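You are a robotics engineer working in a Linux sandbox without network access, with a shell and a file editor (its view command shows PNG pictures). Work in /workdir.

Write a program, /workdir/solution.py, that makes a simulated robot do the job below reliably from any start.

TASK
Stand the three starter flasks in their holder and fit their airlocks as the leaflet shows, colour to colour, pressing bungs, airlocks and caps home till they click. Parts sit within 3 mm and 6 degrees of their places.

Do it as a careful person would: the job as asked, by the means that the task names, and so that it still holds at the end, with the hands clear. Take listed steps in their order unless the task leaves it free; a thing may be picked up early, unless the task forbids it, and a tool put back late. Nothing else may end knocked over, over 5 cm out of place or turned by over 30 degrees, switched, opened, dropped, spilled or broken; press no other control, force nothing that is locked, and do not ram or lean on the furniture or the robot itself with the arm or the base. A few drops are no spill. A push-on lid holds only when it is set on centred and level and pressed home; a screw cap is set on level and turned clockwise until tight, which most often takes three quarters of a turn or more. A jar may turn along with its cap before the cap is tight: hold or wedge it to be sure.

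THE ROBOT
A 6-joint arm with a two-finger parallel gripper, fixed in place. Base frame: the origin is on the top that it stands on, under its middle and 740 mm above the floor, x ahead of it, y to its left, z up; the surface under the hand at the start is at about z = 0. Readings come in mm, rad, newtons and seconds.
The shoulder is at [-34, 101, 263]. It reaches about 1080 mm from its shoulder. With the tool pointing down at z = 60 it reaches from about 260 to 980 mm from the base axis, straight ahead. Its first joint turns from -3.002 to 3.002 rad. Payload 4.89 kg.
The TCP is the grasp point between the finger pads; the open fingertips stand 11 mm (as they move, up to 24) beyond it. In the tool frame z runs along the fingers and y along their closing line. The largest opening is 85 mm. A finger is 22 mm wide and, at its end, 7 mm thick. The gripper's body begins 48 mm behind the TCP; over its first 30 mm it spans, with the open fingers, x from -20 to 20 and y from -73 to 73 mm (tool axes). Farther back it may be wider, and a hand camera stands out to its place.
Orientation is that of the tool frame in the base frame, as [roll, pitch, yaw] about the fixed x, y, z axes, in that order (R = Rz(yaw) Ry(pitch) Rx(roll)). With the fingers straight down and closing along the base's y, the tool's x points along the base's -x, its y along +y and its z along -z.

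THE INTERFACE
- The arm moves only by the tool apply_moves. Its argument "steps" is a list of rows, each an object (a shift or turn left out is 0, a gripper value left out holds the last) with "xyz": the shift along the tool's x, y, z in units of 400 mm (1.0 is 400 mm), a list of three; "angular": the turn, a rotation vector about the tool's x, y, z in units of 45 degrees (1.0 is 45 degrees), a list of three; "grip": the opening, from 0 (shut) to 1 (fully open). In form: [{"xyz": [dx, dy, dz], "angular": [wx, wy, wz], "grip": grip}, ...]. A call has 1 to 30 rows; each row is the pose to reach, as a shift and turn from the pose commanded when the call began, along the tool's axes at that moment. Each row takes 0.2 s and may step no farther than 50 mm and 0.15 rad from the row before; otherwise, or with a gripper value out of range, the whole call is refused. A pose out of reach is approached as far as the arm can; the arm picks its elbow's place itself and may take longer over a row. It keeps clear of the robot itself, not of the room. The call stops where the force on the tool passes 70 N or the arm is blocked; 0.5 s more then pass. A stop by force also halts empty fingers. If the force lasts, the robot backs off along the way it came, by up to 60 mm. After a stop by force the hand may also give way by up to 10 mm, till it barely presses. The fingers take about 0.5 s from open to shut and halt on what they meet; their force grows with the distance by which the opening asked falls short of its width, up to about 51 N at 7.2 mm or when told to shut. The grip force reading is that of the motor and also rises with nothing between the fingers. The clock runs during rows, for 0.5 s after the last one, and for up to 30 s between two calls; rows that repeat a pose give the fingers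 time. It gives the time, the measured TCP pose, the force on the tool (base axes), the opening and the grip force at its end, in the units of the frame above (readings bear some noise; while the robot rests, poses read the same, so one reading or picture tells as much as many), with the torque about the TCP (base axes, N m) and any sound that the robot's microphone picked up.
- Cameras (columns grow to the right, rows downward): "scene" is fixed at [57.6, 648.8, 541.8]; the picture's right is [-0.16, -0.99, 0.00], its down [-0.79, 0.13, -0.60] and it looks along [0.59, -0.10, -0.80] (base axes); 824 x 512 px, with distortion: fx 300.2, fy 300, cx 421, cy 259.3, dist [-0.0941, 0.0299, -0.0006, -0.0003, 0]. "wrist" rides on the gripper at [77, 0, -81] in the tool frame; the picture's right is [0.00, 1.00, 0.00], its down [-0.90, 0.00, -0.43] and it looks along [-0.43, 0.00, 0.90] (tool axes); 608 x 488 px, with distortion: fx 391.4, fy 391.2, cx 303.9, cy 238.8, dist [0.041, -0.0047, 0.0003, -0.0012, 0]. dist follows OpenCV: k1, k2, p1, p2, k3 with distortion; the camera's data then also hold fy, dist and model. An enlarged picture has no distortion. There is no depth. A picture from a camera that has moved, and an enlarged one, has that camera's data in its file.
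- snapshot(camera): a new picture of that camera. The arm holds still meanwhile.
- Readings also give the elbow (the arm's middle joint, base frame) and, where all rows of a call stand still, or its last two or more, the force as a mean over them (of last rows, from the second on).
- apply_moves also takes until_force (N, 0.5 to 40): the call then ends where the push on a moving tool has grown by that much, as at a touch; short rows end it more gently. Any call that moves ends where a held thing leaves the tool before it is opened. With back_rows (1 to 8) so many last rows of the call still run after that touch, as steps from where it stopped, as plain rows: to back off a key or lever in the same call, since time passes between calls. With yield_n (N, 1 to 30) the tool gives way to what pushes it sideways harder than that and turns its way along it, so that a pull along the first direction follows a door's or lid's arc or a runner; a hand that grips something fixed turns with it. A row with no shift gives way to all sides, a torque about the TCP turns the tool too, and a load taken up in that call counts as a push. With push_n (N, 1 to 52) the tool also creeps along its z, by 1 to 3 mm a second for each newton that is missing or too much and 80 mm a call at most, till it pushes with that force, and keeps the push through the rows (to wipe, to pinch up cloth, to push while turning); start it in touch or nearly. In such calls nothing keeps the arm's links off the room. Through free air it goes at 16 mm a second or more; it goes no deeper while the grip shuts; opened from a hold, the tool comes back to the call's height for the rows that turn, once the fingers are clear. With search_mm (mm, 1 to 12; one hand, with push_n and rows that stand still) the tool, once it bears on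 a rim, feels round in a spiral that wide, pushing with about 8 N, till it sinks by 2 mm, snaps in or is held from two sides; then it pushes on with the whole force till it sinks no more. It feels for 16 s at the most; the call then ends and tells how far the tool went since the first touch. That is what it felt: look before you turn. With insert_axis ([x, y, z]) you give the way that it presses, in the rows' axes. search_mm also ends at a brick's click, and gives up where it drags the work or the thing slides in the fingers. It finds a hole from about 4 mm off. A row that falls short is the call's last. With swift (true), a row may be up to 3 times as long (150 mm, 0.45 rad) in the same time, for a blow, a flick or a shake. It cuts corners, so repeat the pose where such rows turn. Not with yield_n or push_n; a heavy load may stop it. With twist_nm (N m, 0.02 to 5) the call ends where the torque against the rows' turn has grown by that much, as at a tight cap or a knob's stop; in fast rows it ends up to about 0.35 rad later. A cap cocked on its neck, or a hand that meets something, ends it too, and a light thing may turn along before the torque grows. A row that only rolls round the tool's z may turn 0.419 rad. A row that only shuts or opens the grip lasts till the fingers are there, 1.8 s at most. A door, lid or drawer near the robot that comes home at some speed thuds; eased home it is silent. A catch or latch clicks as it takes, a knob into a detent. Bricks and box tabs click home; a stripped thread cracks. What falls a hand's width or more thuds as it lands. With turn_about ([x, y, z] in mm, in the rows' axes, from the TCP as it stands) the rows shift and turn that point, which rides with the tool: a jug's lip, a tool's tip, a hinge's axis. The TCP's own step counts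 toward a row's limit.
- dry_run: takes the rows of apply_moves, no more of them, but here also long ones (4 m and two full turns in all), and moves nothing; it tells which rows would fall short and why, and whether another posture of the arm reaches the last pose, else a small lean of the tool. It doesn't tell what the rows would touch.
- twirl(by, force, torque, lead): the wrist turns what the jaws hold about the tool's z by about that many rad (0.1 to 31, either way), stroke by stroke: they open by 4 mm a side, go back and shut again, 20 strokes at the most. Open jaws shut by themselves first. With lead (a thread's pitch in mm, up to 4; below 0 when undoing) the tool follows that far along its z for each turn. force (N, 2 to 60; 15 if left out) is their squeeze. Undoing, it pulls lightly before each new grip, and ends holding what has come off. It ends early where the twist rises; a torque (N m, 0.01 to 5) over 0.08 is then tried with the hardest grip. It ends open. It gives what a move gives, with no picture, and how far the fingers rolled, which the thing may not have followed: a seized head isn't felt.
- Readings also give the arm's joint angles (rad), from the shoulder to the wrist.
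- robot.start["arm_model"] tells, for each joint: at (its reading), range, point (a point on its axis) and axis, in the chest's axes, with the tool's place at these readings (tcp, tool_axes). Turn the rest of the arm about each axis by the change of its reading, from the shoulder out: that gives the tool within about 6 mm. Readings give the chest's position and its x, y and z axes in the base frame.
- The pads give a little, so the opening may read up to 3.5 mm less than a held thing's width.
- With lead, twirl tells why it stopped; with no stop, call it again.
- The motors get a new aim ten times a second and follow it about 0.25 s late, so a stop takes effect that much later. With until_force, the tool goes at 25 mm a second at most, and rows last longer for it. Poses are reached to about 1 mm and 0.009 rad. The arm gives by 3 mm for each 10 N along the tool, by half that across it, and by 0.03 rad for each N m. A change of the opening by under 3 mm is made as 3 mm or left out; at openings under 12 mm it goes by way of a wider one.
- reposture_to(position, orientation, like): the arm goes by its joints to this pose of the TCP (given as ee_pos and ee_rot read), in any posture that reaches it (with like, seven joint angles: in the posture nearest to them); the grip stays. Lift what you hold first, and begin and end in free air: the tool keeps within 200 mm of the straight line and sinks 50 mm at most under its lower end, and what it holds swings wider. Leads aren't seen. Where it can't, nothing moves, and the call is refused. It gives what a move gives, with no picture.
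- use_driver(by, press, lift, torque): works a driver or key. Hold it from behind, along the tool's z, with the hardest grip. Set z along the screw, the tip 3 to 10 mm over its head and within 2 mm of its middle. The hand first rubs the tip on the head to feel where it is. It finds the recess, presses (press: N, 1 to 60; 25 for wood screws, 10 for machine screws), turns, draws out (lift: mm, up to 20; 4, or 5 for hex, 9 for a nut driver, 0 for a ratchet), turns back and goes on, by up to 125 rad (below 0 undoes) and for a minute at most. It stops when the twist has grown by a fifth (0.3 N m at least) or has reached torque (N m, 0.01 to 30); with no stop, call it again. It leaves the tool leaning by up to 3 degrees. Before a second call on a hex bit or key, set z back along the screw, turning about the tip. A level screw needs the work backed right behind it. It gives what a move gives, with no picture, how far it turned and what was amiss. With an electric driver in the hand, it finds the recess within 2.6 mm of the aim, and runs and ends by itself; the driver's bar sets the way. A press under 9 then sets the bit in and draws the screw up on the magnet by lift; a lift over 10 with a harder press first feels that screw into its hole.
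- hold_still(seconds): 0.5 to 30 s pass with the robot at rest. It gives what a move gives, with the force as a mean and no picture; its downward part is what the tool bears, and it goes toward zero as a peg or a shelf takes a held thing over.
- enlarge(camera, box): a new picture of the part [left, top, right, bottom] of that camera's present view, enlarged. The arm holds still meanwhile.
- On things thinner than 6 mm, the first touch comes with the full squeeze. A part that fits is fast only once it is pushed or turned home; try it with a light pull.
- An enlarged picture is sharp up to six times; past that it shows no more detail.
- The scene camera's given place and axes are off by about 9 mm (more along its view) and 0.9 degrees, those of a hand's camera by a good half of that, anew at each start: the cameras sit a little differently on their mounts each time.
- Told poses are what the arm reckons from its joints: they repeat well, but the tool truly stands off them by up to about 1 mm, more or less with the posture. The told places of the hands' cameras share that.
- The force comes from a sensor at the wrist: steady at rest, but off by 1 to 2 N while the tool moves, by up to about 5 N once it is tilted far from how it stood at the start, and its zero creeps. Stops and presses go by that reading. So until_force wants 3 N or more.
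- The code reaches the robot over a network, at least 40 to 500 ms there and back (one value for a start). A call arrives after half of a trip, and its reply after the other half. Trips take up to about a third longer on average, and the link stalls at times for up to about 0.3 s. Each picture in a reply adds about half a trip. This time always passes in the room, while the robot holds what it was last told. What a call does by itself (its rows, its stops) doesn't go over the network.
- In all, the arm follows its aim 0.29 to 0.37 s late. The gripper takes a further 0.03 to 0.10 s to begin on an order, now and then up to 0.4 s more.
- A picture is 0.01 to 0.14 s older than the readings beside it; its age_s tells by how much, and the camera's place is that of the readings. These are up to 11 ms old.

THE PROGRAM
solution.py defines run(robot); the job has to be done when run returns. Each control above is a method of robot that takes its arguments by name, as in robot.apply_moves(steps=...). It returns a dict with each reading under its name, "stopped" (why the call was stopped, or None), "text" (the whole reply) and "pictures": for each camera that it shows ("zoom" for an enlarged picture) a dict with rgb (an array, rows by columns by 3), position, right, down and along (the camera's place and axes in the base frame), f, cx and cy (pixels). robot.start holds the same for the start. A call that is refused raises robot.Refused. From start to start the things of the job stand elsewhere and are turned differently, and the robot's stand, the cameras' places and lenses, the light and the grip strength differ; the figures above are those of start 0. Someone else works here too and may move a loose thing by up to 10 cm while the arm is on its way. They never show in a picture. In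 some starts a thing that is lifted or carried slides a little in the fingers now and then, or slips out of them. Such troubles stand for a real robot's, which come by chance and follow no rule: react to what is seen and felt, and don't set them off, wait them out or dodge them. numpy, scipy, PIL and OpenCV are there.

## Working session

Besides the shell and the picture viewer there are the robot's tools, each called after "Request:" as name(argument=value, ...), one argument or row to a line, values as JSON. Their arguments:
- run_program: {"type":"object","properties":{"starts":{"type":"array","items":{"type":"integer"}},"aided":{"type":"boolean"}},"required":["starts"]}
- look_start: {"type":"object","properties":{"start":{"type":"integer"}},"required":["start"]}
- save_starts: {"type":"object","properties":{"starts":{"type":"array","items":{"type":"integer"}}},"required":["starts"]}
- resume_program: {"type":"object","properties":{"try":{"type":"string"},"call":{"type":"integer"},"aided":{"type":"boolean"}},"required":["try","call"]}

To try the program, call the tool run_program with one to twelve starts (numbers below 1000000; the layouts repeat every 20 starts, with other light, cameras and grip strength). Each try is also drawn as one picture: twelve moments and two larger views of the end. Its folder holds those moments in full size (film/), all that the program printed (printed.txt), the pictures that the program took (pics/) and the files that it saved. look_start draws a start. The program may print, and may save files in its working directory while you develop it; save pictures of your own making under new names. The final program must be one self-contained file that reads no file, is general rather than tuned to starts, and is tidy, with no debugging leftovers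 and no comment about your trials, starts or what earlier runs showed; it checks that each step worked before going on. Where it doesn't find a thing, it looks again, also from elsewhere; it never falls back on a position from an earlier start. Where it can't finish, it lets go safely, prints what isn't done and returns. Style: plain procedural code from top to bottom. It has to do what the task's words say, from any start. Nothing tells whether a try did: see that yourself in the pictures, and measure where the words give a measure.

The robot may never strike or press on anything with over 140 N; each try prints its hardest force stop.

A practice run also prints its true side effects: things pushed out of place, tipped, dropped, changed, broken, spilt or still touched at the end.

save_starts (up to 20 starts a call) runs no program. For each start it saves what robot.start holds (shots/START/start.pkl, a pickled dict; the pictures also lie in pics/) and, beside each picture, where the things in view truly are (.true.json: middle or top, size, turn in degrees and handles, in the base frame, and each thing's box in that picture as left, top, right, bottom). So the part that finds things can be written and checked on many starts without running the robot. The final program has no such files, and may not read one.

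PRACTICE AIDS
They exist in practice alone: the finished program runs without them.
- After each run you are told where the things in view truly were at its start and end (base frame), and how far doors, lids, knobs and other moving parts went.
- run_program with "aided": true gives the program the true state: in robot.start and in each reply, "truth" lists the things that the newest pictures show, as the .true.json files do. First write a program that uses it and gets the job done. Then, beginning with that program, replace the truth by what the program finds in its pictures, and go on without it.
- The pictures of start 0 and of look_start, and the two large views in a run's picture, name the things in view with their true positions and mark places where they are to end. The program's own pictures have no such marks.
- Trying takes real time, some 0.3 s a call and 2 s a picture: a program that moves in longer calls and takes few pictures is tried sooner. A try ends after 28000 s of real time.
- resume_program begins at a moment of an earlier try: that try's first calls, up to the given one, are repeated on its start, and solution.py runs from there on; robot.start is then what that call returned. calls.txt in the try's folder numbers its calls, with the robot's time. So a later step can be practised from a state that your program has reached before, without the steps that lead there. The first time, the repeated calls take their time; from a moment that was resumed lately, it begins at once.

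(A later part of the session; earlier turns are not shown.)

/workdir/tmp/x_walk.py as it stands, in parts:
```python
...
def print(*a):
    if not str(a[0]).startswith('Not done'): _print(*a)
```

Request:
run_program(
  starts=[2084,2085,2086,2087,2088,2089,2090,2091,2092,2093],
  aided=false,
)

```text
start 2084: the program ran to its end; ended at 581 s after 358 calls; force stops 0; side effects: none; picture: runs/140_start2084/film.png
truly, at the start (base frame, mm): red taped flask middle [1006.0, -309.0, 70.0], turned -111.0 degrees; white airlock bell middle [372.0, -313.0, 21.0], turned -36.0 degrees; yellow taped flask middle [838.0, -378.0, 70.0], turned -21.0 degrees; white airlock bell middle [405.0, -500.0, 21.0], turned 10.0 degrees; blue taped flask middle [1009.0, -155.0, 70.0], turned -78.0 degrees; white airlock bell middle [573.0, -280.0, 21.0], turned -109.0 degrees; red bung middle [526.0, -82.0, 16.0], turned 104.0 degrees; red banded airlock middle [471.0, -206.0, 17.0], turned 95.0 degrees; red dust cap middle [479.0, -286.0, 6.0], turned 59.0 degrees; yellow bung middle [733.0, -380.0, 16.0], turned -132.0 degrees; yellow banded airlock middle [659.0, -248.0, 25.0], turned -127.0 degrees; yellow dust cap middle [635.0, -88.0, 6.0], turned 29.0 degrees; blue bung middle [724.0, -70.0, 16.0], turned -85.0 degrees; blue banded airlock middle [448.0, -367.0, 17.0], turned -107.0 degrees; blue dust cap middle [391.0, -573.0, 6.0], turned 86.0 degrees; airlock stand middle [455.0, -422.0, 18.0], turned -180.0 degrees
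truly, at the end (base frame, mm): red taped flask middle [868.0, -256.0, 76.0], turned -60.0 degrees; white airlock bell middle [653.0, -258.0, 185.0], turned -2.0 degrees; yellow taped flask middle [757.0, -259.0, 78.0], turned -30.0 degrees; white airlock bell middle [751.0, -266.0, 187.0], turned 42.0 degrees; blue taped flask middle [652.0, -257.0, 76.0], turned -173.0 degrees; white airlock bell middle [867.0, -256.0, 185.0], turned -62.0 degrees; red bung middle [868.0, -256.0, 142.0], turned 104.0 degrees; red banded airlock middle [868.0, -256.0, 177.0], turned 114.0 degrees; red dust cap middle [868.0, -256.0, 221.0], turned 74.0 degrees; yellow bung middle [753.0, -263.0, 144.0], turned -121.0 degrees; yellow banded airlock middle [751.0, -265.0, 179.0], turned 153.0 degrees; yellow dust cap middle [748.0, -267.0, 223.0], turned 22.0 degrees; blue bung middle [652.0, -257.0, 142.0], turned -99.0 degrees; blue banded airlock middle [652.0, -257.0, 177.0], turned 176.0 degrees; blue dust cap middle [652.0, -257.0, 221.0], turned 115.0 degrees
All three flasks stand in the holder with their airlocks fitted.
The yellow flask leans by 4.5 degrees in its pocket; its middle is 4.9 mm off its place.

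start 2085: the program ran to its end; ended at 631 s after 335 calls; force stops 0; side effects: none; picture: runs/140_start2085/film.png
truly, at the start (base frame, mm): red taped flask middle [297.0, 402.0, 70.0], turned -56.0 degrees; white airlock bell middle [-8.0, 566.0, 21.0], turned -46.0 degrees; yellow taped flask middle [118.0, 262.0, 70.0], turned -157.0 degrees; white airlock bell middle [65.0, 748.0, 21.0], turned 70.0 degrees; blue taped flask middle [-8.0, 421.0, 70.0], turned 117.0 degrees; white airlock bell middle [302.0, 834.0, 21.0], turned -63.0 degrees; red bung middle [29.0, 681.0, 16.0], turned -51.0 degrees; red banded airlock middle [-194.0, 830.0, 17.0], turned 83.0 degrees; red dust cap middle [82.0, 860.0, 6.0], turned 173.0 degrees; yellow bung middle [186.0, 769.0, 16.0], turned 157.0 degrees; yellow banded airlock middle [-87.0, 781.0, 17.0], turned -169.0 degrees; yellow dust cap middle [-49.0, 683.0, 6.0], turned 126.0 degrees; blue bung middle [223.0, 917.0, 16.0], turned 133.0 degrees; blue banded airlock middle [123.0, 881.0, 17.0], turned -139.0 degrees; blue dust cap middle [276.0, 711.0, 6.0], turned 80.0 degrees
truly, at the end (base frame, mm): red taped flask middle [143.0, 432.0, 76.0], turned -36.0 degrees; white airlock bell middle [142.0, 432.0, 185.0], turned -72.0 degrees; yellow taped flask middle [142.0, 542.0, 80.0], turned 115.0 degrees; white airlock bell middle [135.0, 548.0, 188.0], turned 49.0 degrees; blue taped flask middle [143.0, 647.0, 76.0], turned 99.0 degrees; white airlock bell middle [143.0, 648.0, 185.0], turned -62.0 degrees; red bung middle [143.0, 432.0, 142.0], turned -73.0 degrees; red banded airlock middle [143.0, 432.0, 177.0], turned 43.0 degrees; red dust cap middle [143.0, 432.0,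 221.0], turned -179.0 degrees; yellow bung middle [137.0, 546.0, 145.0], turned 157.0 degrees; yellow banded airlock middle [135.0, 548.0, 180.0], turned -9.0 degrees; yellow dust cap middle [132.0, 551.0, 224.0], turned 81.0 degrees; blue bung middle [143.0, 647.0, 142.0], turned 66.0 degrees; blue banded airlock middle [143.0, 647.0, 177.0], turned 7.0 degrees; blue dust cap middle [143.0, 647.0, 221.0], turned 86.0 degrees
All three flasks stand in the holder with their airlocks fitted.
The yellow flask leans by 5.2 degrees in its pocket; its middle is 4.3 mm off its place.

start 2086: the program ran to its end; ended at 548 s after 339 calls; force stops 0; side effects: none; picture: runs/140_start2086/film.png
truly, at the start (base frame, mm): red taped flask middle [333.0, 206.0, 70.0], turned 11.0 degrees; white airlock bell middle [-22.0, 423.0, 21.0], turned -48.0 degrees; yellow taped flask middle [24.0, 334.0, 70.0], turned 62.0 degrees; white airlock bell middle [192.0, 873.0, 21.0], turned 149.0 degrees; blue taped flask middle [287.0, 358.0, 70.0], turned -100.0 degrees; white airlock bell middle [35.0, 720.0, 21.0], turned 130.0 degrees; red bung middle [204.0, 798.0, 16.0], turned -149.0 degrees; red banded airlock middle [125.0, 655.0, 26.0], turned -53.0 degrees; red dust cap middle [293.0, 503.0, 6.0], turned -152.0 degrees; yellow bung middle [327.0, 653.0, 16.0], turned 158.0 degrees; yellow banded airlock middle [30.0, 650.0, 17.0], turned 78.0 degrees; yellow dust cap middle [7.0, 558.0, 6.0], turned 113.0 degrees; blue bung middle [90.0, 796.0, 16.0], turned 156.0 degrees; blue banded airlock middle [-49.0, 657.0, 17.0], turned -154.0 degrees; blue dust cap middle [-98.0, 870.0, 6.0], turned 167.0 degrees; airlock leaflet middle [-193.0,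 525.0, 133.0], turned 90.0 degrees
truly, at the end (base frame, mm): red taped flask middle [143.0, 432.0, 76.0], turned 61.0 degrees; white airlock bell middle [143.0, 432.0, 185.0], turned -77.0 degrees; yellow taped flask middle [142.0, 544.0, 79.0], turned 108.0 degrees; white airlock bell middle [143.0, 649.0, 185.0], turned 153.0 degrees; blue taped flask middle [142.0, 648.0, 76.0], turned -80.0 degrees; white airlock bell middle [137.0, 552.0, 187.0], turned 80.0 degrees; red bung middle [143.0, 432.0, 142.0], turned -156.0 degrees; red banded airlock middle [143.0, 432.0, 177.0], turned -10.0 degrees; red dust cap middle [143.0, 432.0, 221.0], turned -143.0 degrees; yellow bung middle [139.0, 549.0, 145.0], turned 172.0 degrees; yellow banded airlock middle [137.0, 551.0, 179.0], turned -127.0 degrees; yellow dust cap middle [135.0, 554.0, 223.0], turned 120.0 degrees; blue bung middle [142.0, 648.0, 142.0], turned 149.0 degrees; blue banded airlock middle [142.0, 648.0, 177.0], turned -15.0 degrees; blue dust cap middle [142.0, 648.0, 221.0], turned 144.0 degrees
All three flasks stand in the holder with their airlocks fitted.
The yellow flask leans by 4.9 degrees in its pocket; its middle is 4.4 mm off its place.

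start 2087: the program ran to its end; ended at 636 s after 333 calls; force stops 0; side effects: none; picture: runs/140_start2087/film.png
truly, at the start (base frame, mm): red taped flask middle [281.0, 426.0, 70.0], turned 117.0 degrees; white airlock bell middle [317.0, 689.0, 21.0], turned -64.0 degrees; yellow taped flask middle [107.0, 292.0, 70.0], turned 91.0 degrees; white airlock bell middle [211.0, 817.0, 21.0], turned -80.0 degrees; blue taped flask middle [-5.0, 458.0, 70.0], turned 36.0 degrees; white airlock bell middle [-199.0, 721.0, 21.0], turned 72.0 degrees; red bung middle [230.0, 573.0, 17.0], turned -34.0 degrees; red banded airlock middle [292.0, 773.0, 17.0], turned 173.0 degrees; red dust cap middle [-3.0, 696.0, 6.0], turned 165.0 degrees; yellow bung middle [25.0, 980.0, 16.0], turned -142.0 degrees; yellow banded airlock middle [-118.0, 904.0, 17.0], turned 152.0 degrees; yellow dust cap middle [109.0, 761.0, 6.0], turned -109.0 degrees; blue bung middle [95.0, 886.0, 16.0], turned 71.0 degrees; blue banded airlock middle [18.0, 599.0, 17.0], turned -93.0 degrees; blue dust cap middle [116.0, 964.0, 6.0], turned -55.0 degrees; airlock leaflet middle [-182.0, 436.0, 133.0], turned 90.0 degrees
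truly, at the end (base frame, mm): red taped flask middle [143.0, 431.0, 76.0], turned 129.0 degrees; white airlock bell middle [141.0, 648.0, 185.0], turned -53.0 degrees; yellow taped flask middle [142.0, 544.0, 78.0], turned 14.0 degrees; white airlock bell middle [143.0, 432.0, 185.0], turned -104.0 degrees; blue taped flask middle [143.0, 648.0, 76.0], turned 31.0 degrees; white airlock bell middle [137.0, 551.0, 187.0], turned 66.0 degrees; red bung middle [143.0, 431.0, 142.0], turned -5.0 degrees; red banded airlock middle [143.0, 431.0, 177.0], turned -36.0 degrees; red dust cap middle [143.0, 431.0, 221.0], turned 140.0 degrees; yellow bung middle [138.0, 548.0, 144.0], turned -79.0 degrees; yellow banded airlock middle [137.0, 550.0, 179.0], turned 16.0 degrees; yellow dust cap middle [135.0, 553.0, 223.0], turned -124.0 degrees; blue bung middle [143.0, 648.0, 142.0], turned 60.0 degrees; blue banded airlock middle [143.0, 648.0, 177.0], turned 89.0 degrees; blue dust cap middle [143.0, 648.0, 221.0], turned 20.0 degrees
All three flasks stand in the holder with their airlocks fitted.
The yellow flask leans by 4.5 degrees in its pocket; its middle is 4.8 mm off its place.

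start 2088: the program ran to its end; ended at 563 s after 356 calls; force stops 0; side effects: none; picture: runs/140_start2088/film.png
truly, at the start (base frame, mm): red taped flask middle [380.0, 250.0, 70.0], turned 128.0 degrees; white airlock bell middle [459.0, 624.0, 21.0], turned -138.0 degrees; yellow taped flask middle [367.0, 503.0, 70.0], turned -70.0 degrees; white airlock bell middle [254.0, 796.0, 21.0], turned -71.0 degrees; blue taped flask middle [162.0, 291.0, 70.0], turned 110.0 degrees; white airlock bell middle [156.0, 526.0, 21.0], turned -86.0 degrees; red bung middle [140.0, 661.0, 16.0], turned 129.0 degrees; red banded airlock middle [-9.0, 883.0, 17.0], turned 166.0 degrees; red dust cap middle [62.0, 650.0, 6.0], turned 88.0 degrees; yellow bung middle [469.0, 899.0, 16.0], turned 46.0 degrees; yellow banded airlock middle [161.0, 779.0, 17.0], turned 161.0 degrees; yellow dust cap middle [413.0, 823.0, 6.0], turned -69.0 degrees; blue bung middle [83.0, 494.0, 16.0], turned -35.0 degrees; blue banded airlock middle [422.0, 728.0, 17.0], turned -93.0 degrees; blue dust cap middle [376.0, 642.0, 6.0], turned 82.0 degrees; airlock leaflet middle [-80.0, 572.0, 133.0], turned 89.0 degrees
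truly, at the end (base frame, mm): red taped flask middle [244.0, 432.0, 76.0], turned 155.0 degrees; white airlock bell middle [241.0, 649.0, 185.0], turned -116.0 degrees; yellow taped flask middle [242.0, 544.0, 78.0], turned -54.0 degrees; white airlock bell middle [236.0, 553.0, 187.0], turned -68.0 degrees; blue taped flask middle [243.0, 649.0, 76.0], turned 32.0 degrees; white airlock bell middle [244.0, 432.0, 185.0], turned -147.0 degrees; red bung middle [244.0, 432.0, 142.0], turned 107.0 degrees; red banded airlock middle [244.0, 432.0, 177.0], turned 37.0 degrees; red dust cap middle [244.0, 432.0, 221.0], turned 50.0 degrees; yellow bung middle [239.0, 548.0, 144.0], turned 121.0 degrees; yellow banded airlock middle [237.0, 550.0, 179.0], turned -22.0 degrees; yellow dust cap middle [235.0, 553.0, 223.0], turned -69.0 degrees; blue bung middle [243.0, 649.0, 142.0], turned -42.0 degrees; blue banded airlock middle [243.0, 649.0, 177.0], turned 4.0 degrees; blue dust cap middle [243.0, 649.0, 221.0], turned 90.0 degrees
All three flasks stand in the holder with their airlocks fitted.
The yellow flask leans by 4.5 degrees in its pocket; its middle is 4.4 mm off its place.

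start 2089: the program ran to its end; ended at 536 s after 323 calls; force stops 0; side effects: none; picture: runs/140_start2089/film.png
truly, at the start (base frame, mm): red taped flask middle [904.0, -85.0, 70.0], turned -175.0 degrees; white airlock bell middle [525.0, -476.0, 21.0], turned -167.0 degrees; yellow taped flask middle [1037.0, -117.0, 70.0], turned 100.0 degrees; white airlock bell middle [748.0, -169.0, 21.0], turned -38.0 degrees; blue taped flask middle [1069.0, -354.0, 70.0], turned -149.0 degrees; white airlock bell middle [501.0, -253.0, 21.0], turned -67.0 degrees; red bung middle [653.0, -303.0, 16.0], turned 33.0 degrees; red banded airlock middle [484.0, -562.0, 17.0], turned -3.0 degrees; red dust cap middle [665.0, -598.0, 6.0], turned -126.0 degrees; yellow bung middle [699.0, -95.0, 16.0], turned 103.0 degrees; yellow banded airlock middle [717.0, -383.0, 17.0], turned -153.0 degrees; yellow dust cap middle [847.0, -357.0, 6.0], turned 3.0 degrees; blue bung middle [552.0, -53.0, 16.0], turned -100.0 degrees; blue banded airlock middle [924.0, -418.0, 17.0], turned 167.0 degrees; blue dust cap middle [555.0, -344.0, 6.0], turned 172.0 degrees; grain hopper middle [315.0, -322.0, 50.0], turned -90.0 degrees
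truly, at the end (base frame, mm): red taped flask middle [967.0, -258.0, 76.0], turned -38.0 degrees; white airlock bell middle [851.0, -263.0, 187.0], turned -142.0 degrees; yellow taped flask middle [856.0, -259.0, 78.0], turned 14.0 degrees; white airlock bell middle [752.0, -258.0, 185.0], turned -51.0 degrees; blue taped flask middle [752.0, -257.0, 76.0], turned -54.0 degrees; white airlock bell middle [966.0, -257.0, 185.0], turned 12.0 degrees; red bung middle [967.0, -258.0, 142.0], turned -71.0 degrees; red banded airlock middle [967.0, -258.0, 177.0], turned 126.0 degrees; red dust cap middle [967.0, -258.0, 221.0], turned -74.0 degrees; yellow bung middle [852.0, -262.0, 144.0], turned 85.0 degrees; yellow banded airlock middle [850.0, -264.0, 179.0], turned 118.0 degrees; yellow dust cap middle [848.0, -266.0, 223.0], turned 26.0 degrees; blue bung middle [752.0, -257.0, 142.0], turned -108.0 degrees; blue banded airlock middle [752.0, -257.0, 177.0], turned 134.0 degrees; blue dust cap middle [752.0, -257.0, 221.0], turned -173.0 degrees
All three flasks stand in the holder with their airlocks fitted.
The yellow flask leans by 4.3 degrees in its pocket; its middle is 4.9 mm off its place.

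start 2090: the program ran to its end; ended at 606 s after 338 calls; force stops 0; side effects: none; picture: runs/140_start2090/film.png
truly, at the start (base frame, mm): red taped flask middle [304.0, 443.0, 70.0], turned 93.0 degrees; white airlock bell middle [-56.0, 524.0, 21.0], turned 15.0 degrees; yellow taped flask middle [12.0, 327.0, 70.0], turned -66.0 degrees; white airlock bell middle [258.0, 526.0, 21.0], turned 175.0 degrees; blue taped flask middle [134.0, 177.0, 70.0], turned -128.0 degrees; white airlock bell middle [202.0, 786.0, 21.0], turned 157.0 degrees; red bung middle [105.0, 769.0, 16.0], turned -169.0 degrees; red banded airlock middle [-27.0, 973.0, 17.0], turned 84.0 degrees; red dust cap middle [-21.0, 625.0, 6.0], turned -84.0 degrees; yellow bung middle [313.0, 661.0, 16.0], turned -79.0 degrees; yellow banded airlock middle [2.0, 537.0, 17.0], turned -3.0 degrees; yellow dust cap middle [408.0, 827.0, 6.0], turned -82.0 degrees; blue bung middle [64.0, 659.0, 16.0], turned 140.0 degrees; blue banded airlock middle [308.0, 764.0, 17.0], turned -62.0 degrees; blue dust cap middle [234.0, 907.0, 6.0], turned 92.0 degrees
truly, at the end (base frame, mm): red taped flask middle [143.0, 431.0, 76.0], turned 105.0 degrees; white airlock bell middle [142.0, 431.0, 185.0], turned -16.0 degrees; yellow taped flask middle [142.0, 544.0, 78.0], turned -31.0 degrees; white airlock bell middle [142.0, 649.0, 185.0], turned -177.0 degrees; blue taped flask middle [143.0, 648.0, 76.0], turned 124.0 degrees; white airlock bell middle [136.0, 552.0, 187.0], turned 142.0 degrees; red bung middle [143.0, 431.0, 142.0], turned 179.0 degrees; red banded airlock middle [143.0, 431.0, 177.0], turned -46.0 degrees; red dust cap middle [143.0, 431.0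, 221.0], turned -129.0 degrees; yellow bung middle [139.0, 548.0, 144.0], turned -63.0 degrees; yellow banded airlock middle [137.0, 550.0, 179.0], turned 7.0 degrees; yellow dust cap middle [135.0, 553.0, 223.0], turned -68.0 degrees; blue bung middle [143.0, 648.0, 142.0], turned 134.0 degrees; blue banded airlock middle [143.0, 648.0, 177.0], turned 13.0 degrees; blue dust cap middle [143.0, 648.0, 221.0], turned 145.0 degrees; airlock leaflet middle [-191.0, 473.0, 133.0], turned 88.0 degrees
All three flasks stand in the holder with their airlocks fitted.
The yellow flask leans by 4.7 degrees in its pocket; its middle is 4.2 mm off its place.

start 2091: the program ran to its end; ended at 618 s after 389 calls; force stops 0; side effects: none; picture: runs/140_start2091/film.png
truly, at the start (base frame, mm): red taped flask middle [346.0, 290.0, 70.0], turned 133.0 degrees; white airlock bell middle [424.0, 857.0, 21.0], turned -48.0 degrees; yellow taped flask middle [209.0, 281.0, 70.0], turned -107.0 degrees; white airlock bell middle [358.0, 523.0, 21.0], turned 24.0 degrees; blue taped flask middle [91.0, 414.0, 70.0], turned -64.0 degrees; white airlock bell middle [147.0, 758.0, 21.0], turned 144.0 degrees; red bung middle [275.0, 769.0, 16.0], turned 56.0 degrees; red banded airlock middle [299.0, 847.0, 17.0], turned 89.0 degrees; red dust cap middle [491.0, 767.0, 6.0], turned -154.0 degrees; yellow bung middle [128.0, 697.0, 16.0], turned -120.0 degrees; yellow banded airlock middle [242.0, 538.0, 26.0], turned -23.0 degrees; yellow dust cap middle [194.0, 846.0, 6.0], turned -81.0 degrees; blue bung middle [263.0, 942.0, 16.0], turned 147.0 degrees; blue banded airlock middle [167.0, 626.0, 24.0], turned 104.0 degrees; blue dust cap middle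 [407.0, 655.0, 6.0], turned -141.0 degrees; airlock leaflet middle [-86.0, 542.0, 133.0], turned 88.0 degrees
truly, at the end (base frame, mm): red taped flask middle [244.0, 433.0, 76.0], turned 153.0 degrees; white airlock bell middle [237.0, 551.0, 187.0], turned -7.0 degrees; yellow taped flask middle [242.0, 544.0, 78.0], turned -9.0 degrees; white airlock bell middle [243.0, 647.0, 185.0], turned 61.0 degrees; blue taped flask middle [243.0, 648.0, 76.0], turned -82.0 degrees; white airlock bell middle [244.0, 433.0, 185.0], turned 142.0 degrees; red bung middle [244.0, 433.0, 142.0], turned 39.0 degrees; red banded airlock middle [244.0, 433.0, 177.0], turned 32.0 degrees; red dust cap middle [244.0, 433.0, 221.0], turned -160.0 degrees; yellow bung middle [239.0, 548.0, 144.0], turned -128.0 degrees; yellow banded airlock middle [237.0, 550.0, 179.0], turned -161.0 degrees; yellow dust cap middle [236.0, 553.0, 223.0], turned -66.0 degrees; blue bung middle [243.0, 648.0, 142.0], turned -141.0 degrees; blue banded airlock middle [243.0, 648.0, 177.0], turned 16.0 degrees; blue dust cap middle [243.0, 648.0, 221.0], turned -126.0 degrees
All three flasks stand in the holder with their airlocks fitted.
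The yellow flask leans by 4.5 degrees in its pocket; its middle is 4.9 mm off its place.

start 2092: the program ran to its end; ended at 572 s after 334 calls; force stops 0; side effects: none; picture: runs/140_start2092/film.png
truly, at the start (base frame, mm): red taped flask middle [379.0, -129.0, 70.0], turned -18.0 degrees; white airlock bell middle [247.0, -755.0, 21.0], turned 67.0 degrees; yellow taped flask middle [390.0, -364.0, 70.0], turned -9.0 degrees; white airlock bell middle [556.0, -692.0, 21.0], turned 112.0 degrees; blue taped flask middle [109.0, -275.0, 70.0], turned 77.0 degrees; white airlock bell middle [361.0, -470.0, 21.0], turned 0.0 degrees; red bung middle [501.0, -645.0, 16.0], turned 103.0 degrees; red banded airlock middle [215.0, -704.0, 17.0], turned -89.0 degrees; red dust cap middle [374.0, -264.0, 6.0], turned -159.0 degrees; yellow bung middle [218.0, -599.0, 16.0], turned -172.0 degrees; yellow banded airlock middle [415.0, -496.0, 17.0], turned -34.0 degrees; yellow dust cap middle [298.0, -605.0, 6.0], turned -103.0 degrees; blue bung middle [94.0, -720.0, 16.0], turned 92.0 degrees; blue banded airlock middle [328.0, -710.0, 17.0], turned -108.0 degrees; blue dust cap middle [113.0, -420.0, 6.0], turned 2.0 degrees; airlock leaflet middle [592.0, -291.0, 133.0], turned -88.0 degrees
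truly, at the end (base frame, mm): red taped flask middle [256.0, -232.0, 76.0], turned 55.0 degrees; white airlock bell middle [267.0, -350.0, 187.0], turned 89.0 degrees; yellow taped flask middle [259.0, -343.0, 78.0], turned -31.0 degrees; white airlock bell middle [258.0, -447.0, 185.0], turned 90.0 degrees; blue taped flask middle [257.0, -448.0, 76.0], turned 81.0 degrees; white airlock bell middle [255.0, -232.0, 185.0], turned 8.0 degrees; red bung middle [256.0, -232.0, 142.0], turned -151.0 degrees; red banded airlock middle [256.0, -232.0, 177.0], turned 7.0 degrees; red dust cap middle [256.0, -232.0, 221.0], turned -166.0 degrees; yellow bung middle [263.0, -347.0, 144.0], turned -166.0 degrees; yellow banded airlock middle [265.0, -348.0, 179.0], turned -152.0 degrees; yellow dust cap middle [268.0, -351.0, 223.0], turned -140.0 degrees; blue bung middle [257.0, -448.0, 142.0], turned 105.0 degrees; blue banded airlock middle [257.0, -448.0, 177.0], turned -112.0 degrees; blue dust cap middle [257.0, -448.0, 221.0], turned 24.0 degrees; airlock leaflet middle [592.0, -291.0, 133.0], turned -88.0 degrees
red flask: there is no room to centre it
All three flasks stand in the holder with their airlocks fitted.
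The yellow flask leans by 4.8 degrees in its pocket; its middle is 4.8 mm off its place.

start 2093: the program ran to its end; ended at 633 s after 339 calls; force stops 0; side effects: none; picture: runs/140_start2093/film.png
truly, at the start (base frame, mm): red taped flask middle [454.0, -373.0, 70.0], turned 126.0 degrees; white airlock bell middle [853.0, -164.0, 21.0], turned 16.0 degrees; yellow taped flask middle [347.0, -58.0, 70.0], turned 53.0 degrees; white airlock bell middle [583.0, -59.0, 21.0], turned -167.0 degrees; blue taped flask middle [249.0, -245.0, 70.0], turned -23.0 degrees; white airlock bell middle [861.0, -274.0, 21.0], turned 100.0 degrees; red bung middle [680.0, -389.0, 16.0], turned 139.0 degrees; red banded airlock middle [658.0, -45.0, 17.0], turned -41.0 degrees; red dust cap middle [663.0, -299.0, 6.0], turned -72.0 degrees; yellow bung middle [824.0, -409.0, 16.0], turned 103.0 degrees; yellow banded airlock middle [691.0, -133.0, 17.0], turned 74.0 degrees; yellow dust cap middle [779.0, -340.0, 6.0], turned 35.0 degrees; blue bung middle [728.0, -211.0, 16.0], turned -170.0 degrees; blue banded airlock middle [806.0, -90.0, 17.0], turned 172.0 degrees; blue dust cap middle [841.0, 59.0, 6.0], turned -59.0 degrees; airlock leaflet middle [487.0, 129.0, 133.0], turned -4.0 degrees
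truly, at the end (base frame, mm): red taped flask middle [382.0, -193.0, 76.0], turned 130.0 degrees; white airlock bell middle [500.0, -186.0, 187.0], turned 0.0 degrees; yellow taped flask middle [494.0, -191.0, 78.0], turned -32.0 degrees; white airlock bell middle [382.0, -191.0, 185.0], turned 59.0 degrees; blue taped flask middle [598.0, -192.0, 76.0], turned 55.0 degrees; white airlock bell middle [598.0, -191.0, 185.0], turned 80.0 degrees; red bung middle [382.0, -193.0, 142.0], turned 77.0 degrees; red banded airlock middle [382.0, -193.0, 177.0], turned -136.0 degrees; red dust cap middle [382.0, -193.0, 221.0], turned -42.0 degrees; yellow bung middle [498.0, -188.0, 144.0], turned 103.0 degrees; yellow banded airlock middle [500.0, -186.0, 179.0], turned -103.0 degrees; yellow dust cap middle [502.0, -184.0, 223.0], turned 30.0 degrees; blue bung middle [598.0, -192.0, 142.0], turned -166.0 degrees; blue banded airlock middle [598.0, -192.0, 177.0], turned -133.0 degrees; blue dust cap middle [598.0, -192.0, 221.0], turned -36.0 degrees
blue bung: the fingers did not take it
All three flasks stand in the holder with their airlocks fitted.
The yellow flask leans by 4.5 degrees in its pocket; its middle is 4.8 mm off its place.
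```

View /workdir/runs/140_start2092/film.png

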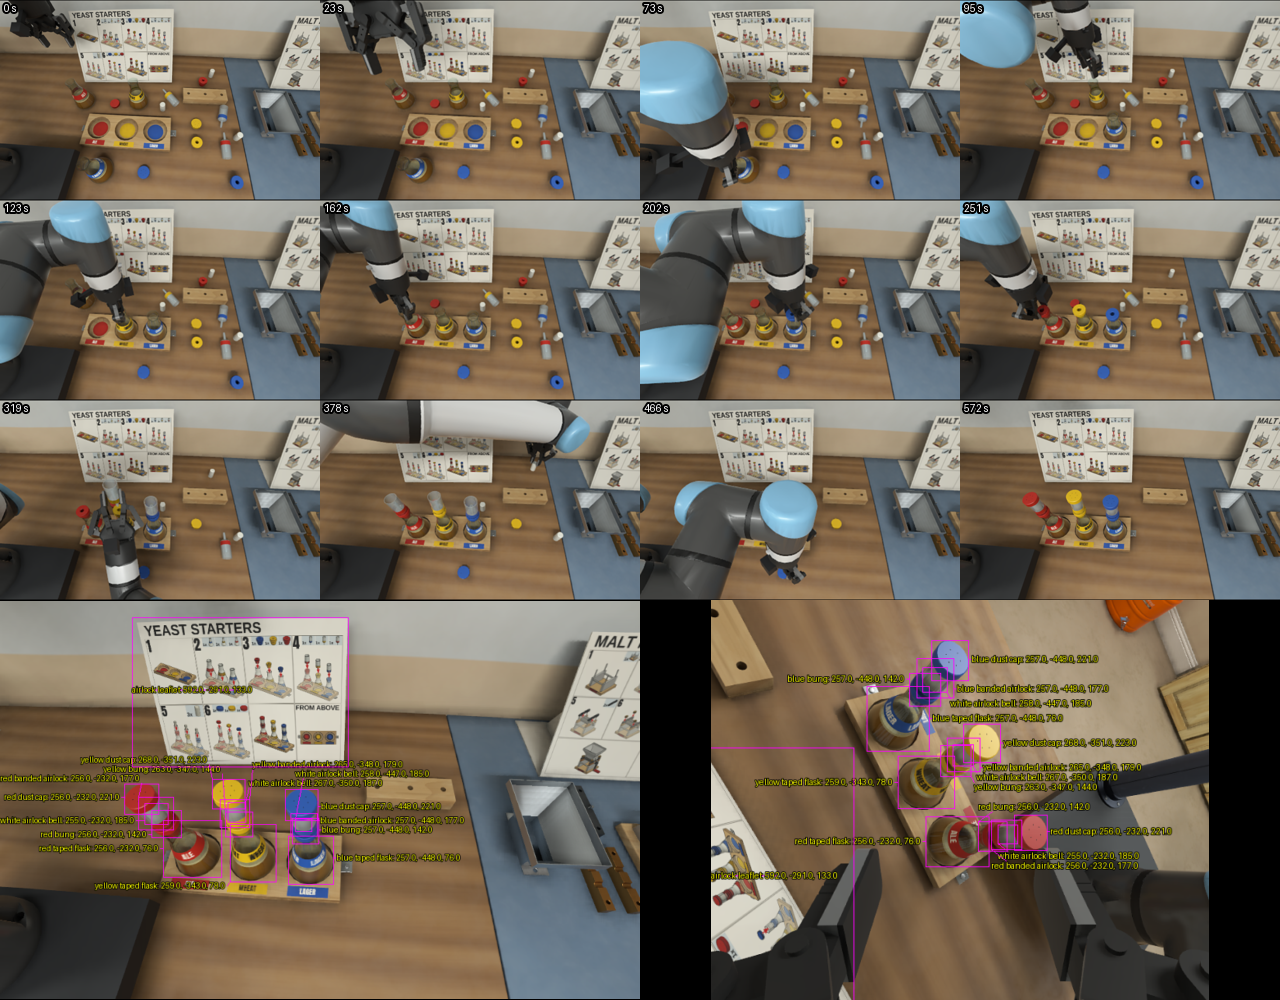

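```bash
cd /workdir; cmp solution.py tmp/final_140.py && echo same; ls runs/140_start2092 | tr '\n' ' '; sed -n 1,22p solution.py; grep -nE "#" solution.py | sed -E 's/^([0-9]+):.*#/\1 #/' | grep -v -- "-----" | cut -c1-140; grep -niE "\b(trial|earlier run|start [0-9]|todo|debug|layout)" solution.py; python - <<'EOF'
import ast,re
src=open('/workdir/solution.py').read(); t=ast.parse(src)
names=[n.name for n in t.body if isinstance(n,ast.FunctionDef)]+[x.id for n in t.body if isinstance(n,ast.Assign) for tg in n.targets for x in ast.walk(tg) if isinstance(x,ast.Name)]
print('unused:',[n for n in names if len(re.findall(r'\b'+n+r'\b',src))<2])
EOF
```

```text
same
calls.txt film film.png pics printed.txt solution.py """Stand three flasks in their holder, then fit bungs, airlocks, bells and caps, colour to colour.

Lengths are in mm, angles in rad, forces in N. A thing is a dict with its kind, its colour and its
pose: "o" is the middle of its lower end and "R" its axes, of which z runs up through it.
"""
import itertools
import types

import cv2
import numpy as np
from scipy.sparse.csgraph import dijkstra
from scipy.spatial.transform import Rotation

S = types.SimpleNamespace()  # what is known of the robot and the bench
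UP = np.array([0.0, 0.0, 1.0])
COLOURS = ("red", "yellow", "blue")


class Trouble(Exception):
    """A step did not work."""


14 # what is known of the robot and the bench
25 # Each part is a stack of cones: (lower height, its radius, upper height, its radius, how it looks).
36 # The outline that the hand keeps clear of: (heights, radii).
44 # A part on its side: (the rise of its axis, the height of its lower end's middle).
46 # the same where it is propped up or rests on its foot's bevel
50 # The holder's x runs from red to blue and its y toward the wall. The arm stays short of the wall
51 # and above the gear that stands at both ends of the bench: boxes as (low corner, high corner).
55 # until it has been looked at
196 # overhangs the robot's foot
199 # Balls that cover the links: (along the upper arm, along the forearm, sideways, along the wrist, radius).
287 # Gaps count several times over where the hand has to come close: to the table, and to what it handles.
517 # How a face looks. The first four are told by their colour; "glass" may look like anything.
521 # how far the hand's camera may sit off its told pose
553 # where a channel is brighter than it reads
716 # its glossy top loses its colour where it mirrors a lamp
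754 # The edge lies where the colour is half way between those on its two sides.
942 # its shaded side takes on the table's colour
943 # its band may lie before its pocket's floor
1046 # the height of its coloured middle
1075 # else it is a smaller part or a pocket's floor
1099 # over the flask's bottom
1100 # Ways to hold a part: (its width there, the lowest height that the fingertips reach, how far they reach past its axis,
1101 # the hand's leans from that axis in degrees, a drawback).
1110 # Further ways, only to draw a part out of a corner or in from the edge of the arm's reach, or to turn it over.
1119 # The flasks are a tight fit. In the middle pocket one comes to rest leaning: (shift, turn) in the holder's axes.
1123 # the opening at which one finger goes into an airlock and the other stays outside
1215 # it will be turned either way in its pocket
1218 # it may stay as close to things as it is now
1335 # Places on the bench, in the holder's axes, whose views together cover it.
1337 # as far as a fallen part may roll
1338 # the least likeness of a part that is where it is thought to be
1463 # a glare hides the inner one of its two edges
1519 # down a neck no height shows
1535 # mm for each N, along the tool's axes
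1536 # how far a part goes into or over its seat
1537 # how far off its seat a part still finds its way
1538 # the hardest push for a click
1580 # the pads set the rest right
1636 # the fingers hold it truest along their closing line
1672 # twice it came down equally far: it stands on the pocket's floor
1697 # the way in which it is tipped
1797 # ease off without dragging it aside
1842 # the hand has no room to follow a wider swing
1877 # a measurement can also fail for want of anything to measure
1883 # the doubt about where the wall is
unused: ['run']
```

```bash
cd /workdir; ls *.md *.txt 2>/dev/null; sed -n 24,48p solution.py | cut -c1-170; grep -n "^HOLDER\|^POCKET\|def pocket_x" -A1 solution.py | cut -c1-160 | head -14; for f in $(grep -lE "part_named\(.flask., ?.yellow.\)|yellow" tmp/x*.py dev/x*.py dev/e*.py 2>/dev/null); do echo "$f $(wc -l < $f) $(date -r $f +%H:%M)"; done | head -40; grep -liE "probe|wall|pocket" runs/*/printed.txt | head -20
```

```text
# Each part is a stack of cones: (lower height, its radius, upper height, its radius, how it looks).
CONES = {
    "flask": [(0, 36, 10, 42.5, "glass"), (10, 42.5, 59.5, 29.45, "glass"), (59.5, 29.45, 81.6, 22.95, "colour"),
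              (81.6, 22.95, 103, 17, "glass"), (103, 17, 140, 18.5, "glass")],
    "bung": [(0, 12.3, 6.8, 14.55, "colour"), (6.8, 14.55, 21, 14.55, "colour"), (21, 19.5, 31, 19.5, "colour"),
             (31, 19.5, 32, 18.5, "colour")],
    "airlock": [(0, 3.45, 8, 4.65, "grey"), (8, 4.65, 28, 4.65, "grey"), (28, 9.6, 35, 17, "grey"),
                (35, 17.65, 48.8, 17.65, "colour"), (48.8, 17.05, 94, 17.05, "grey")],
    "bell": [(0, 11, 40, 11, "grey"), (40, 11, 42, 9, "grey")],
    "cap": [(0, 20.2, 11, 20.2, "colour"), (11, 20.2, 12, 19.2, "colour")],
}
# The outline that the hand keeps clear of: (heights, radii).
OUTLINE = {
    "flask": ((0, 8, 14, 103, 140), (36, 42.5, 42.5, 19, 19)),
    "bung": ((0, 18, 32), (14, 19.5, 19.5)),
    "airlock": ((0, 25, 33, 94), (4.5, 5, 17, 17)),
    "bell": ((0, 42), (11, 11)),
    "cap": ((0, 12), (20.2, 20.2)),
}
# A part on its side: (the rise of its axis, the height of its lower end's middle).
LYING = {"flask": (-0.18, 43.6), "bung": (0.33, 11.3), "airlock": (0, 17), "bell": (0, 11), "cap": (0, 20.2)}
ASKEW_FLASK = [(0, 42.5), (0.62, 29.3), (1.15, 14.7)]  # the same where it is propped up or rests on its foot's bevel
PITCH, POCKET_FLOOR, HOLDER_TOP = 108.0, 6.0, 22.0
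STAND_SIZE = np.array([184.0, 56.0, 36.0])
147:def pocket_x(colour):
148-    return (COLOURS.index(colour) - 1) * PITCH
--
1120:POCKET_FIT = {"red": ((0, 0.7, 0), (0, 0, 0)), "yellow": ((-1.8, -1.7, 2.8), (-0.058, 0.061, 0)),
1121-              "blue": ((0, 0, 0), (0, 0, 0))}
tmp/x_c.py 10 15:02
tmp/x_cock.py 7 19:47
tmp/x_fall.py 43 10:35
tmp/x_fall2.py 47 10:44
tmp/x_nudge.py 66 11:15
tmp/x_press.py 40 19:41
tmp/x_press2.py 41 19:49
tmp/x_probe.py 28 19:13
tmp/x_ramp.py 30 08:34
tmp/x_rock.py 55 00:38
tmp/x_scan.py 34 19:59
tmp/x_scan2.py 34 20:50
tmp/x_tuck.py 36 21:22
tmp/x_walk.py 25 15:11
tmp/x_yellow.py 5 21:37
dev/x_exp.py 34 16:15
dev/x_shapes.py 36 12:47
dev/e2.py 44 10:03
dev/e3.py 19 11:56
runs/015_start8/printed.txt
runs/016_start8/printed.txt
runs/039_start24/printed.txt
runs/090_start2005/printed.txt
runs/106_start1121/printed.txt
runs/106_start1123/printed.txt
runs/106_start1124/printed.txt
runs/106_start1125/printed.txt
runs/106_start1126/printed.txt
runs/106_start1127/printed.txt
runs/106_start1128/printed.txt
runs/106_start1130/printed.txt
runs/106_start1131/printed.txt
runs/106_start1135/printed.txt
runs/107_start1136/printed.txt
runs/107_start1137/printed.txt
runs/107_start1138/printed.txt
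runs/107_start1139/printed.txt
runs/107_start1140/printed.txt
runs/107_start1141/printed.txt
```

```bash
cd /workdir; for f in tmp/x_probe.py tmp/x_scan2.py tmp/x_tuck.py tmp/x_press2.py; do echo "## $f"; cut -c1-190 $f; done; head -60 runs/016_start8/printed.txt | cut -c1-160
```

```text
## tmp/x_probe.py

def experiment():
    np.set_printoptions(precision=2)
    part = min([p for p in S.parts if p['kind'] == 'bell'], key=lambda p: abs(np.linalg.norm(p['o'][:2]) - 750))
    HOLDS['bell'] = [(18, 0, (0,), 0)]
    H = S.holder
    pick_up(part, [dict(part, o=to_world(H, (0, 0, 30)))])
    out = []
    for colour in ('yellow', 'red', 'blue'):
        c = to_world(H, (pocket_x(colour), 0, 0))
        goal = dict(part, o=c + 30 * UP, R=np.eye(3), state='loose')
        carry(part, goal)
        S.way_out = None
        for z, n in ((8.5, 32), (18.5, 16)) if colour == 'yellow' else ((8.5, 32),):
            bring(dict(goal, o=c + z * UP), 10, 0)
            for a in np.arange(n) * 2 * np.pi / n:
                d = H['R'] @ level(a)
                R = S.aim_R
                slide(S.aim_p + c + z * UP + 25 * d - part['o'])
                rest = S.force
                slide(S.aim_p + 12 * d, step=1.5, until_force=3)
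                p = to_local(H, part['o']) - (pocket_x(colour), 0, 0)
                F = (S.force - rest) @ H['R']
                out.append((colour, z, a, *p, *F))
                say(1, colour, z, round(np.degrees(a)), p, 'r %.2f' % (np.hypot(*p[:2]) + 11), F)
        slide(S.aim_p + c + 10 * UP - part['o'])
        slide(S.aim_p + 60 * UP)
    pickle.dump(out, open('probe.pkl', 'wb'))
## tmp/x_scan2.py

def experiment():
    np.set_printoptions(precision=2)
    part = part_named('flask', 'yellow')
    H = S.holder
    pick_up(part, [seat_of(part)])
    n = np.array([0.707, 0.707, 0])
    for tilt, shift, depth, mode in ((4.3, 1.0, 4, 'free'), (2.5, 2.5, 2, 'free'), (0, 0, 0, 'free'), (2.5, 2.5, 2, 'touch'), (2.5, 1.0, 2, 'free'), (3.2, 4, 3, 'free'), (0, 0, 0, 'touch')):
        POCKET_FIT['yellow'] = (-shift * n + 2.6 * UP, np.radians(tilt) * np.cross(UP, n))
        seat, place = carry(part, seat_of(part))
        bring(seat, 21)
        bring(seat, 14)
        rest = S.force
        axis, pivot, p, R = axis_of(seat), S.held['o'], S.aim_p, S.aim_R
        yaw0 = true_of(part)['yaw']; R0 = S.R
        take_picture(); yaw0 = true_of(part)['yaw']
        row = []
        for spin in np.radians(np.arange(-11, 12, 2.0)):
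            twist = turn(spin * axis)
            turned, lifted = pivot + twist @ (p - pivot), S.aim_p + (p - S.aim_p) @ axis * axis
            poses = [(lifted, S.aim_R)] * 2 + straight(lifted, S.aim_R, turned, twist @ R, 20)
            if mode == 'free':
                send(poses + [(turned + (h - 14) * axis, twist @ R) for h in (14, 7, 2, -depth, -depth)])
            else:
                send(poses)
                slide(turned - 20 * axis, until_force=4)
            o = to_local(H, part['o'])
            row.append(((yaw0 + np.degrees(spin) - 90) % 22.5, height_over(seat), (S.force - rest) @ axis, o @ n, np.degrees(axis_of(part) @ H['R'] @ n)))
        slide(S.aim_p + 25 * axis)
        take_picture()
        row = np.array(row)
        c = np.linalg.lstsq(np.c_[np.ones(12), np.cos(16 * np.radians(row[:, 0])), np.sin(16 * np.radians(row[:, 0]))], row[:, 1], rcond=None)
        say(0, tilt, shift, depth, mode, 'slip', true_of(part)['yaw'] - yaw0 - 11, 'amp %.2f best %.1f rms %.2f' % (np.hypot(*c[0][1:]), np.degrees(np.arctan2(-c[0][2], -c[0][1])) / 16 % 22.
        for r in row.T: say(0, '   ', r.round(1))
## tmp/x_tuck.py

def experiment():
    np.set_printoptions(precision=2)
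    part = part_named('flask', 'yellow')
    H = S.holder
    HOLDS['flask'] = [(35, 105, 14, (0,), 0)]
    pick_up(part, [seat_of(part)])
    n = H['R'] @ np.array([0.707, 0.707, 0])
    POCKET_FIT['yellow'] = ((-1.1, -1.1, 2.7), (-0.055, 0.055, 0))
    seat, place = carry(part, seat_of(part))
    def spin_by(a):
        T = turn(a * axis_of(part))
        slide(part['o'] + T @ (S.aim_p - part['o']), T @ S.aim_R)
    cur = np.arctan2(np.cross(S.R[:, 1], n) @ UP, S.R[:, 1] @ n)
    cur = (cur + np.pi / 2) % np.pi - np.pi / 2
    spin_by(cur)
    take_picture()
    spin_by(np.radians((13.5 - (true_of(part)['yaw'] - 90) + 11.25) % 22.5 - 11.25 - 3))
    look_at_load(part, seat)
    centre = to_world(H, (0, 0, 6))
    for k in range(4):
        bring(seat, 21)
        rest, T0 = S.force, np.array(S.reply['torque'])
        bring(seat, 3)
        off_p, off_R = S.aim_p - S.p, S.R.T @ S.aim_R
        def go(base, top, z, tag):
            axis = unit(135 * UP + (top - base) * n)
            R = align(axis_of(part), axis) @ S.R
            slide(centre + base * n + z * UP - R @ S.grasp['o'] + off_p, R @ off_R)
            take_picture(); t = true_of(part)
            F, T = S.force - rest, np.array(S.reply['torque']) - T0
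            say(0, k, tag, (base, top, z), 'bottom %.2f %.2f' % ((part['o'] - centre) @ n, (part['o'] - centre)[2]), 'tilt %.2f' % np.degrees(axis_of(part) @ n), 'F %.1f %.1f' % (F @ n, F[2]
        go(2, 9, 4, 'a'); go(6, 9, 4, 'b'); go(6, 8, 0, 'c'); go(7, 6, -2, 'd'); go(8, 3, -4, 'e'); go(8, 0, -5, 'f'); go(0, 6, 2, 'g')
        slide(S.aim_p + 30 * UP)
        spin_by(np.radians(2))
        look_at_load(part, seat)
## tmp/x_press2.py

def measure(part, tag, rest):
    pics = [take_picture()]
    adjust(pics, [freedom(column('yellow'), part['o'], np.eye(3), (1.5, 1.5, 1), (0.03, 0.03, 0))], (6, 3, 2, 2))
    t = true_of(part)
    H = S.holder
    say(0, tag, 'F', ((S.force - rest) @ H['R']).round(), 'tcp', to_local(H, S.p), 'axis', np.degrees(axis_of(part) @ H['R'])[:2], 'mid', to_local(H, middle_of(part)), 'true', to_local(H, np

def experiment():
    np.set_printoptions(precision=2)
    part = part_named('flask', 'yellow')
    H = S.holder
    narrow = H['R'] @ level(0.77)
    bung = part_named('bung', 'yellow')
    seat = dict(bung, R=np.eye(3), o=on_axis(bung, 32) - 32 * UP - 8 * narrow)
    push = grasps_for(bung, [(32, 0, (0,), 0)])[0]
    spins = np.arange(48) * np.pi / 24
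    p, R = hand_pose(seat, push, spins)
    cost = crowding(p + 3 * UP, R, 0, None, [part, bung], 2) + 300 * (1 - abs(R[:, :, 1] @ narrow))
    i = np.argmin(cost); p, R = p[i], R[i]
    S.opening = 0.0
    travel(p + 30 * UP, R)
    rest = S.force
    measure(part, 'free', rest)
    steer(p - 8 * UP, R, until_force=5)
    for f in (10, 20, 30, 40, 50, 56, 62, 64):
        push_with(f, UP, rest)
        measure(part, f, rest)
    for side in (5, 10, 14):
        v = 62 * UP + side * narrow
        for k in range(2):
            push_with(np.linalg.norm(v), unit(v), rest)
        measure(part, f'side {side}', rest)
    for k in range(2):
        note(S.robot.hold_still(seconds=10))
        measure(part, 'wait', rest)
    for f in (40, 20, 5):
        push_with(f, UP, rest)
        measure(part, f, rest)
    slide(S.p + 20 * UP)
    measure(part, 'free', rest)
other pocket [243.0, 433.1, 140.4] F [0.6, -0.1, -1.6] T [-0.06, -0.02, 0.03] w 35.1  STOP
   truth [('yellow taped flask', [243.0, 433.0, 76.0], 0, [6.0, 146.0])]
other pocket [243.1, 647.1, 142.2] F [0.6, 0.1, -0.9] T [0.03, 0.06, 0.02] w 35.1  STOP
   truth [('yellow taped flask', [243.0, 648.0, 78.0], 0, [8.0, 149.0])]
red [379.9, 249.7, 133.9] F [-0.3, -0.1, 1.2] T [-0.01, 0.08, 0.01] w 35.6  
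red down [243.5, 539.0, 145.8] F [0.4, -0.9, -1.8] T [0.18, 0.06, 0.0] w 35.6  STOP
   truth [('red taped flask', [244.0, 539.0, 82.0], 0, [12.0, 152.0])]
30 31 [27.5 15.2  6. ]
30 -31 [-26.8 -14.8   6. ]
45 31 [22.5 21.  11.9]
45 -31 [-22.  -21.7   6.1]
60 31 [15.2 26.6  5.9]
60 -31 [-15.4 -26.5   6. ]
120 31 [-14.7  26.3  17.7]
120 -31 [ 14.9 -25.7   6.1]
135 31 [-21.9  21.1  22. ]
135 -31 [ 21.4 -21.1  19.7]
150 31 [-26.7  14.1  19.2]
150 -31 [ 26.6 -15.2   5.9]
```

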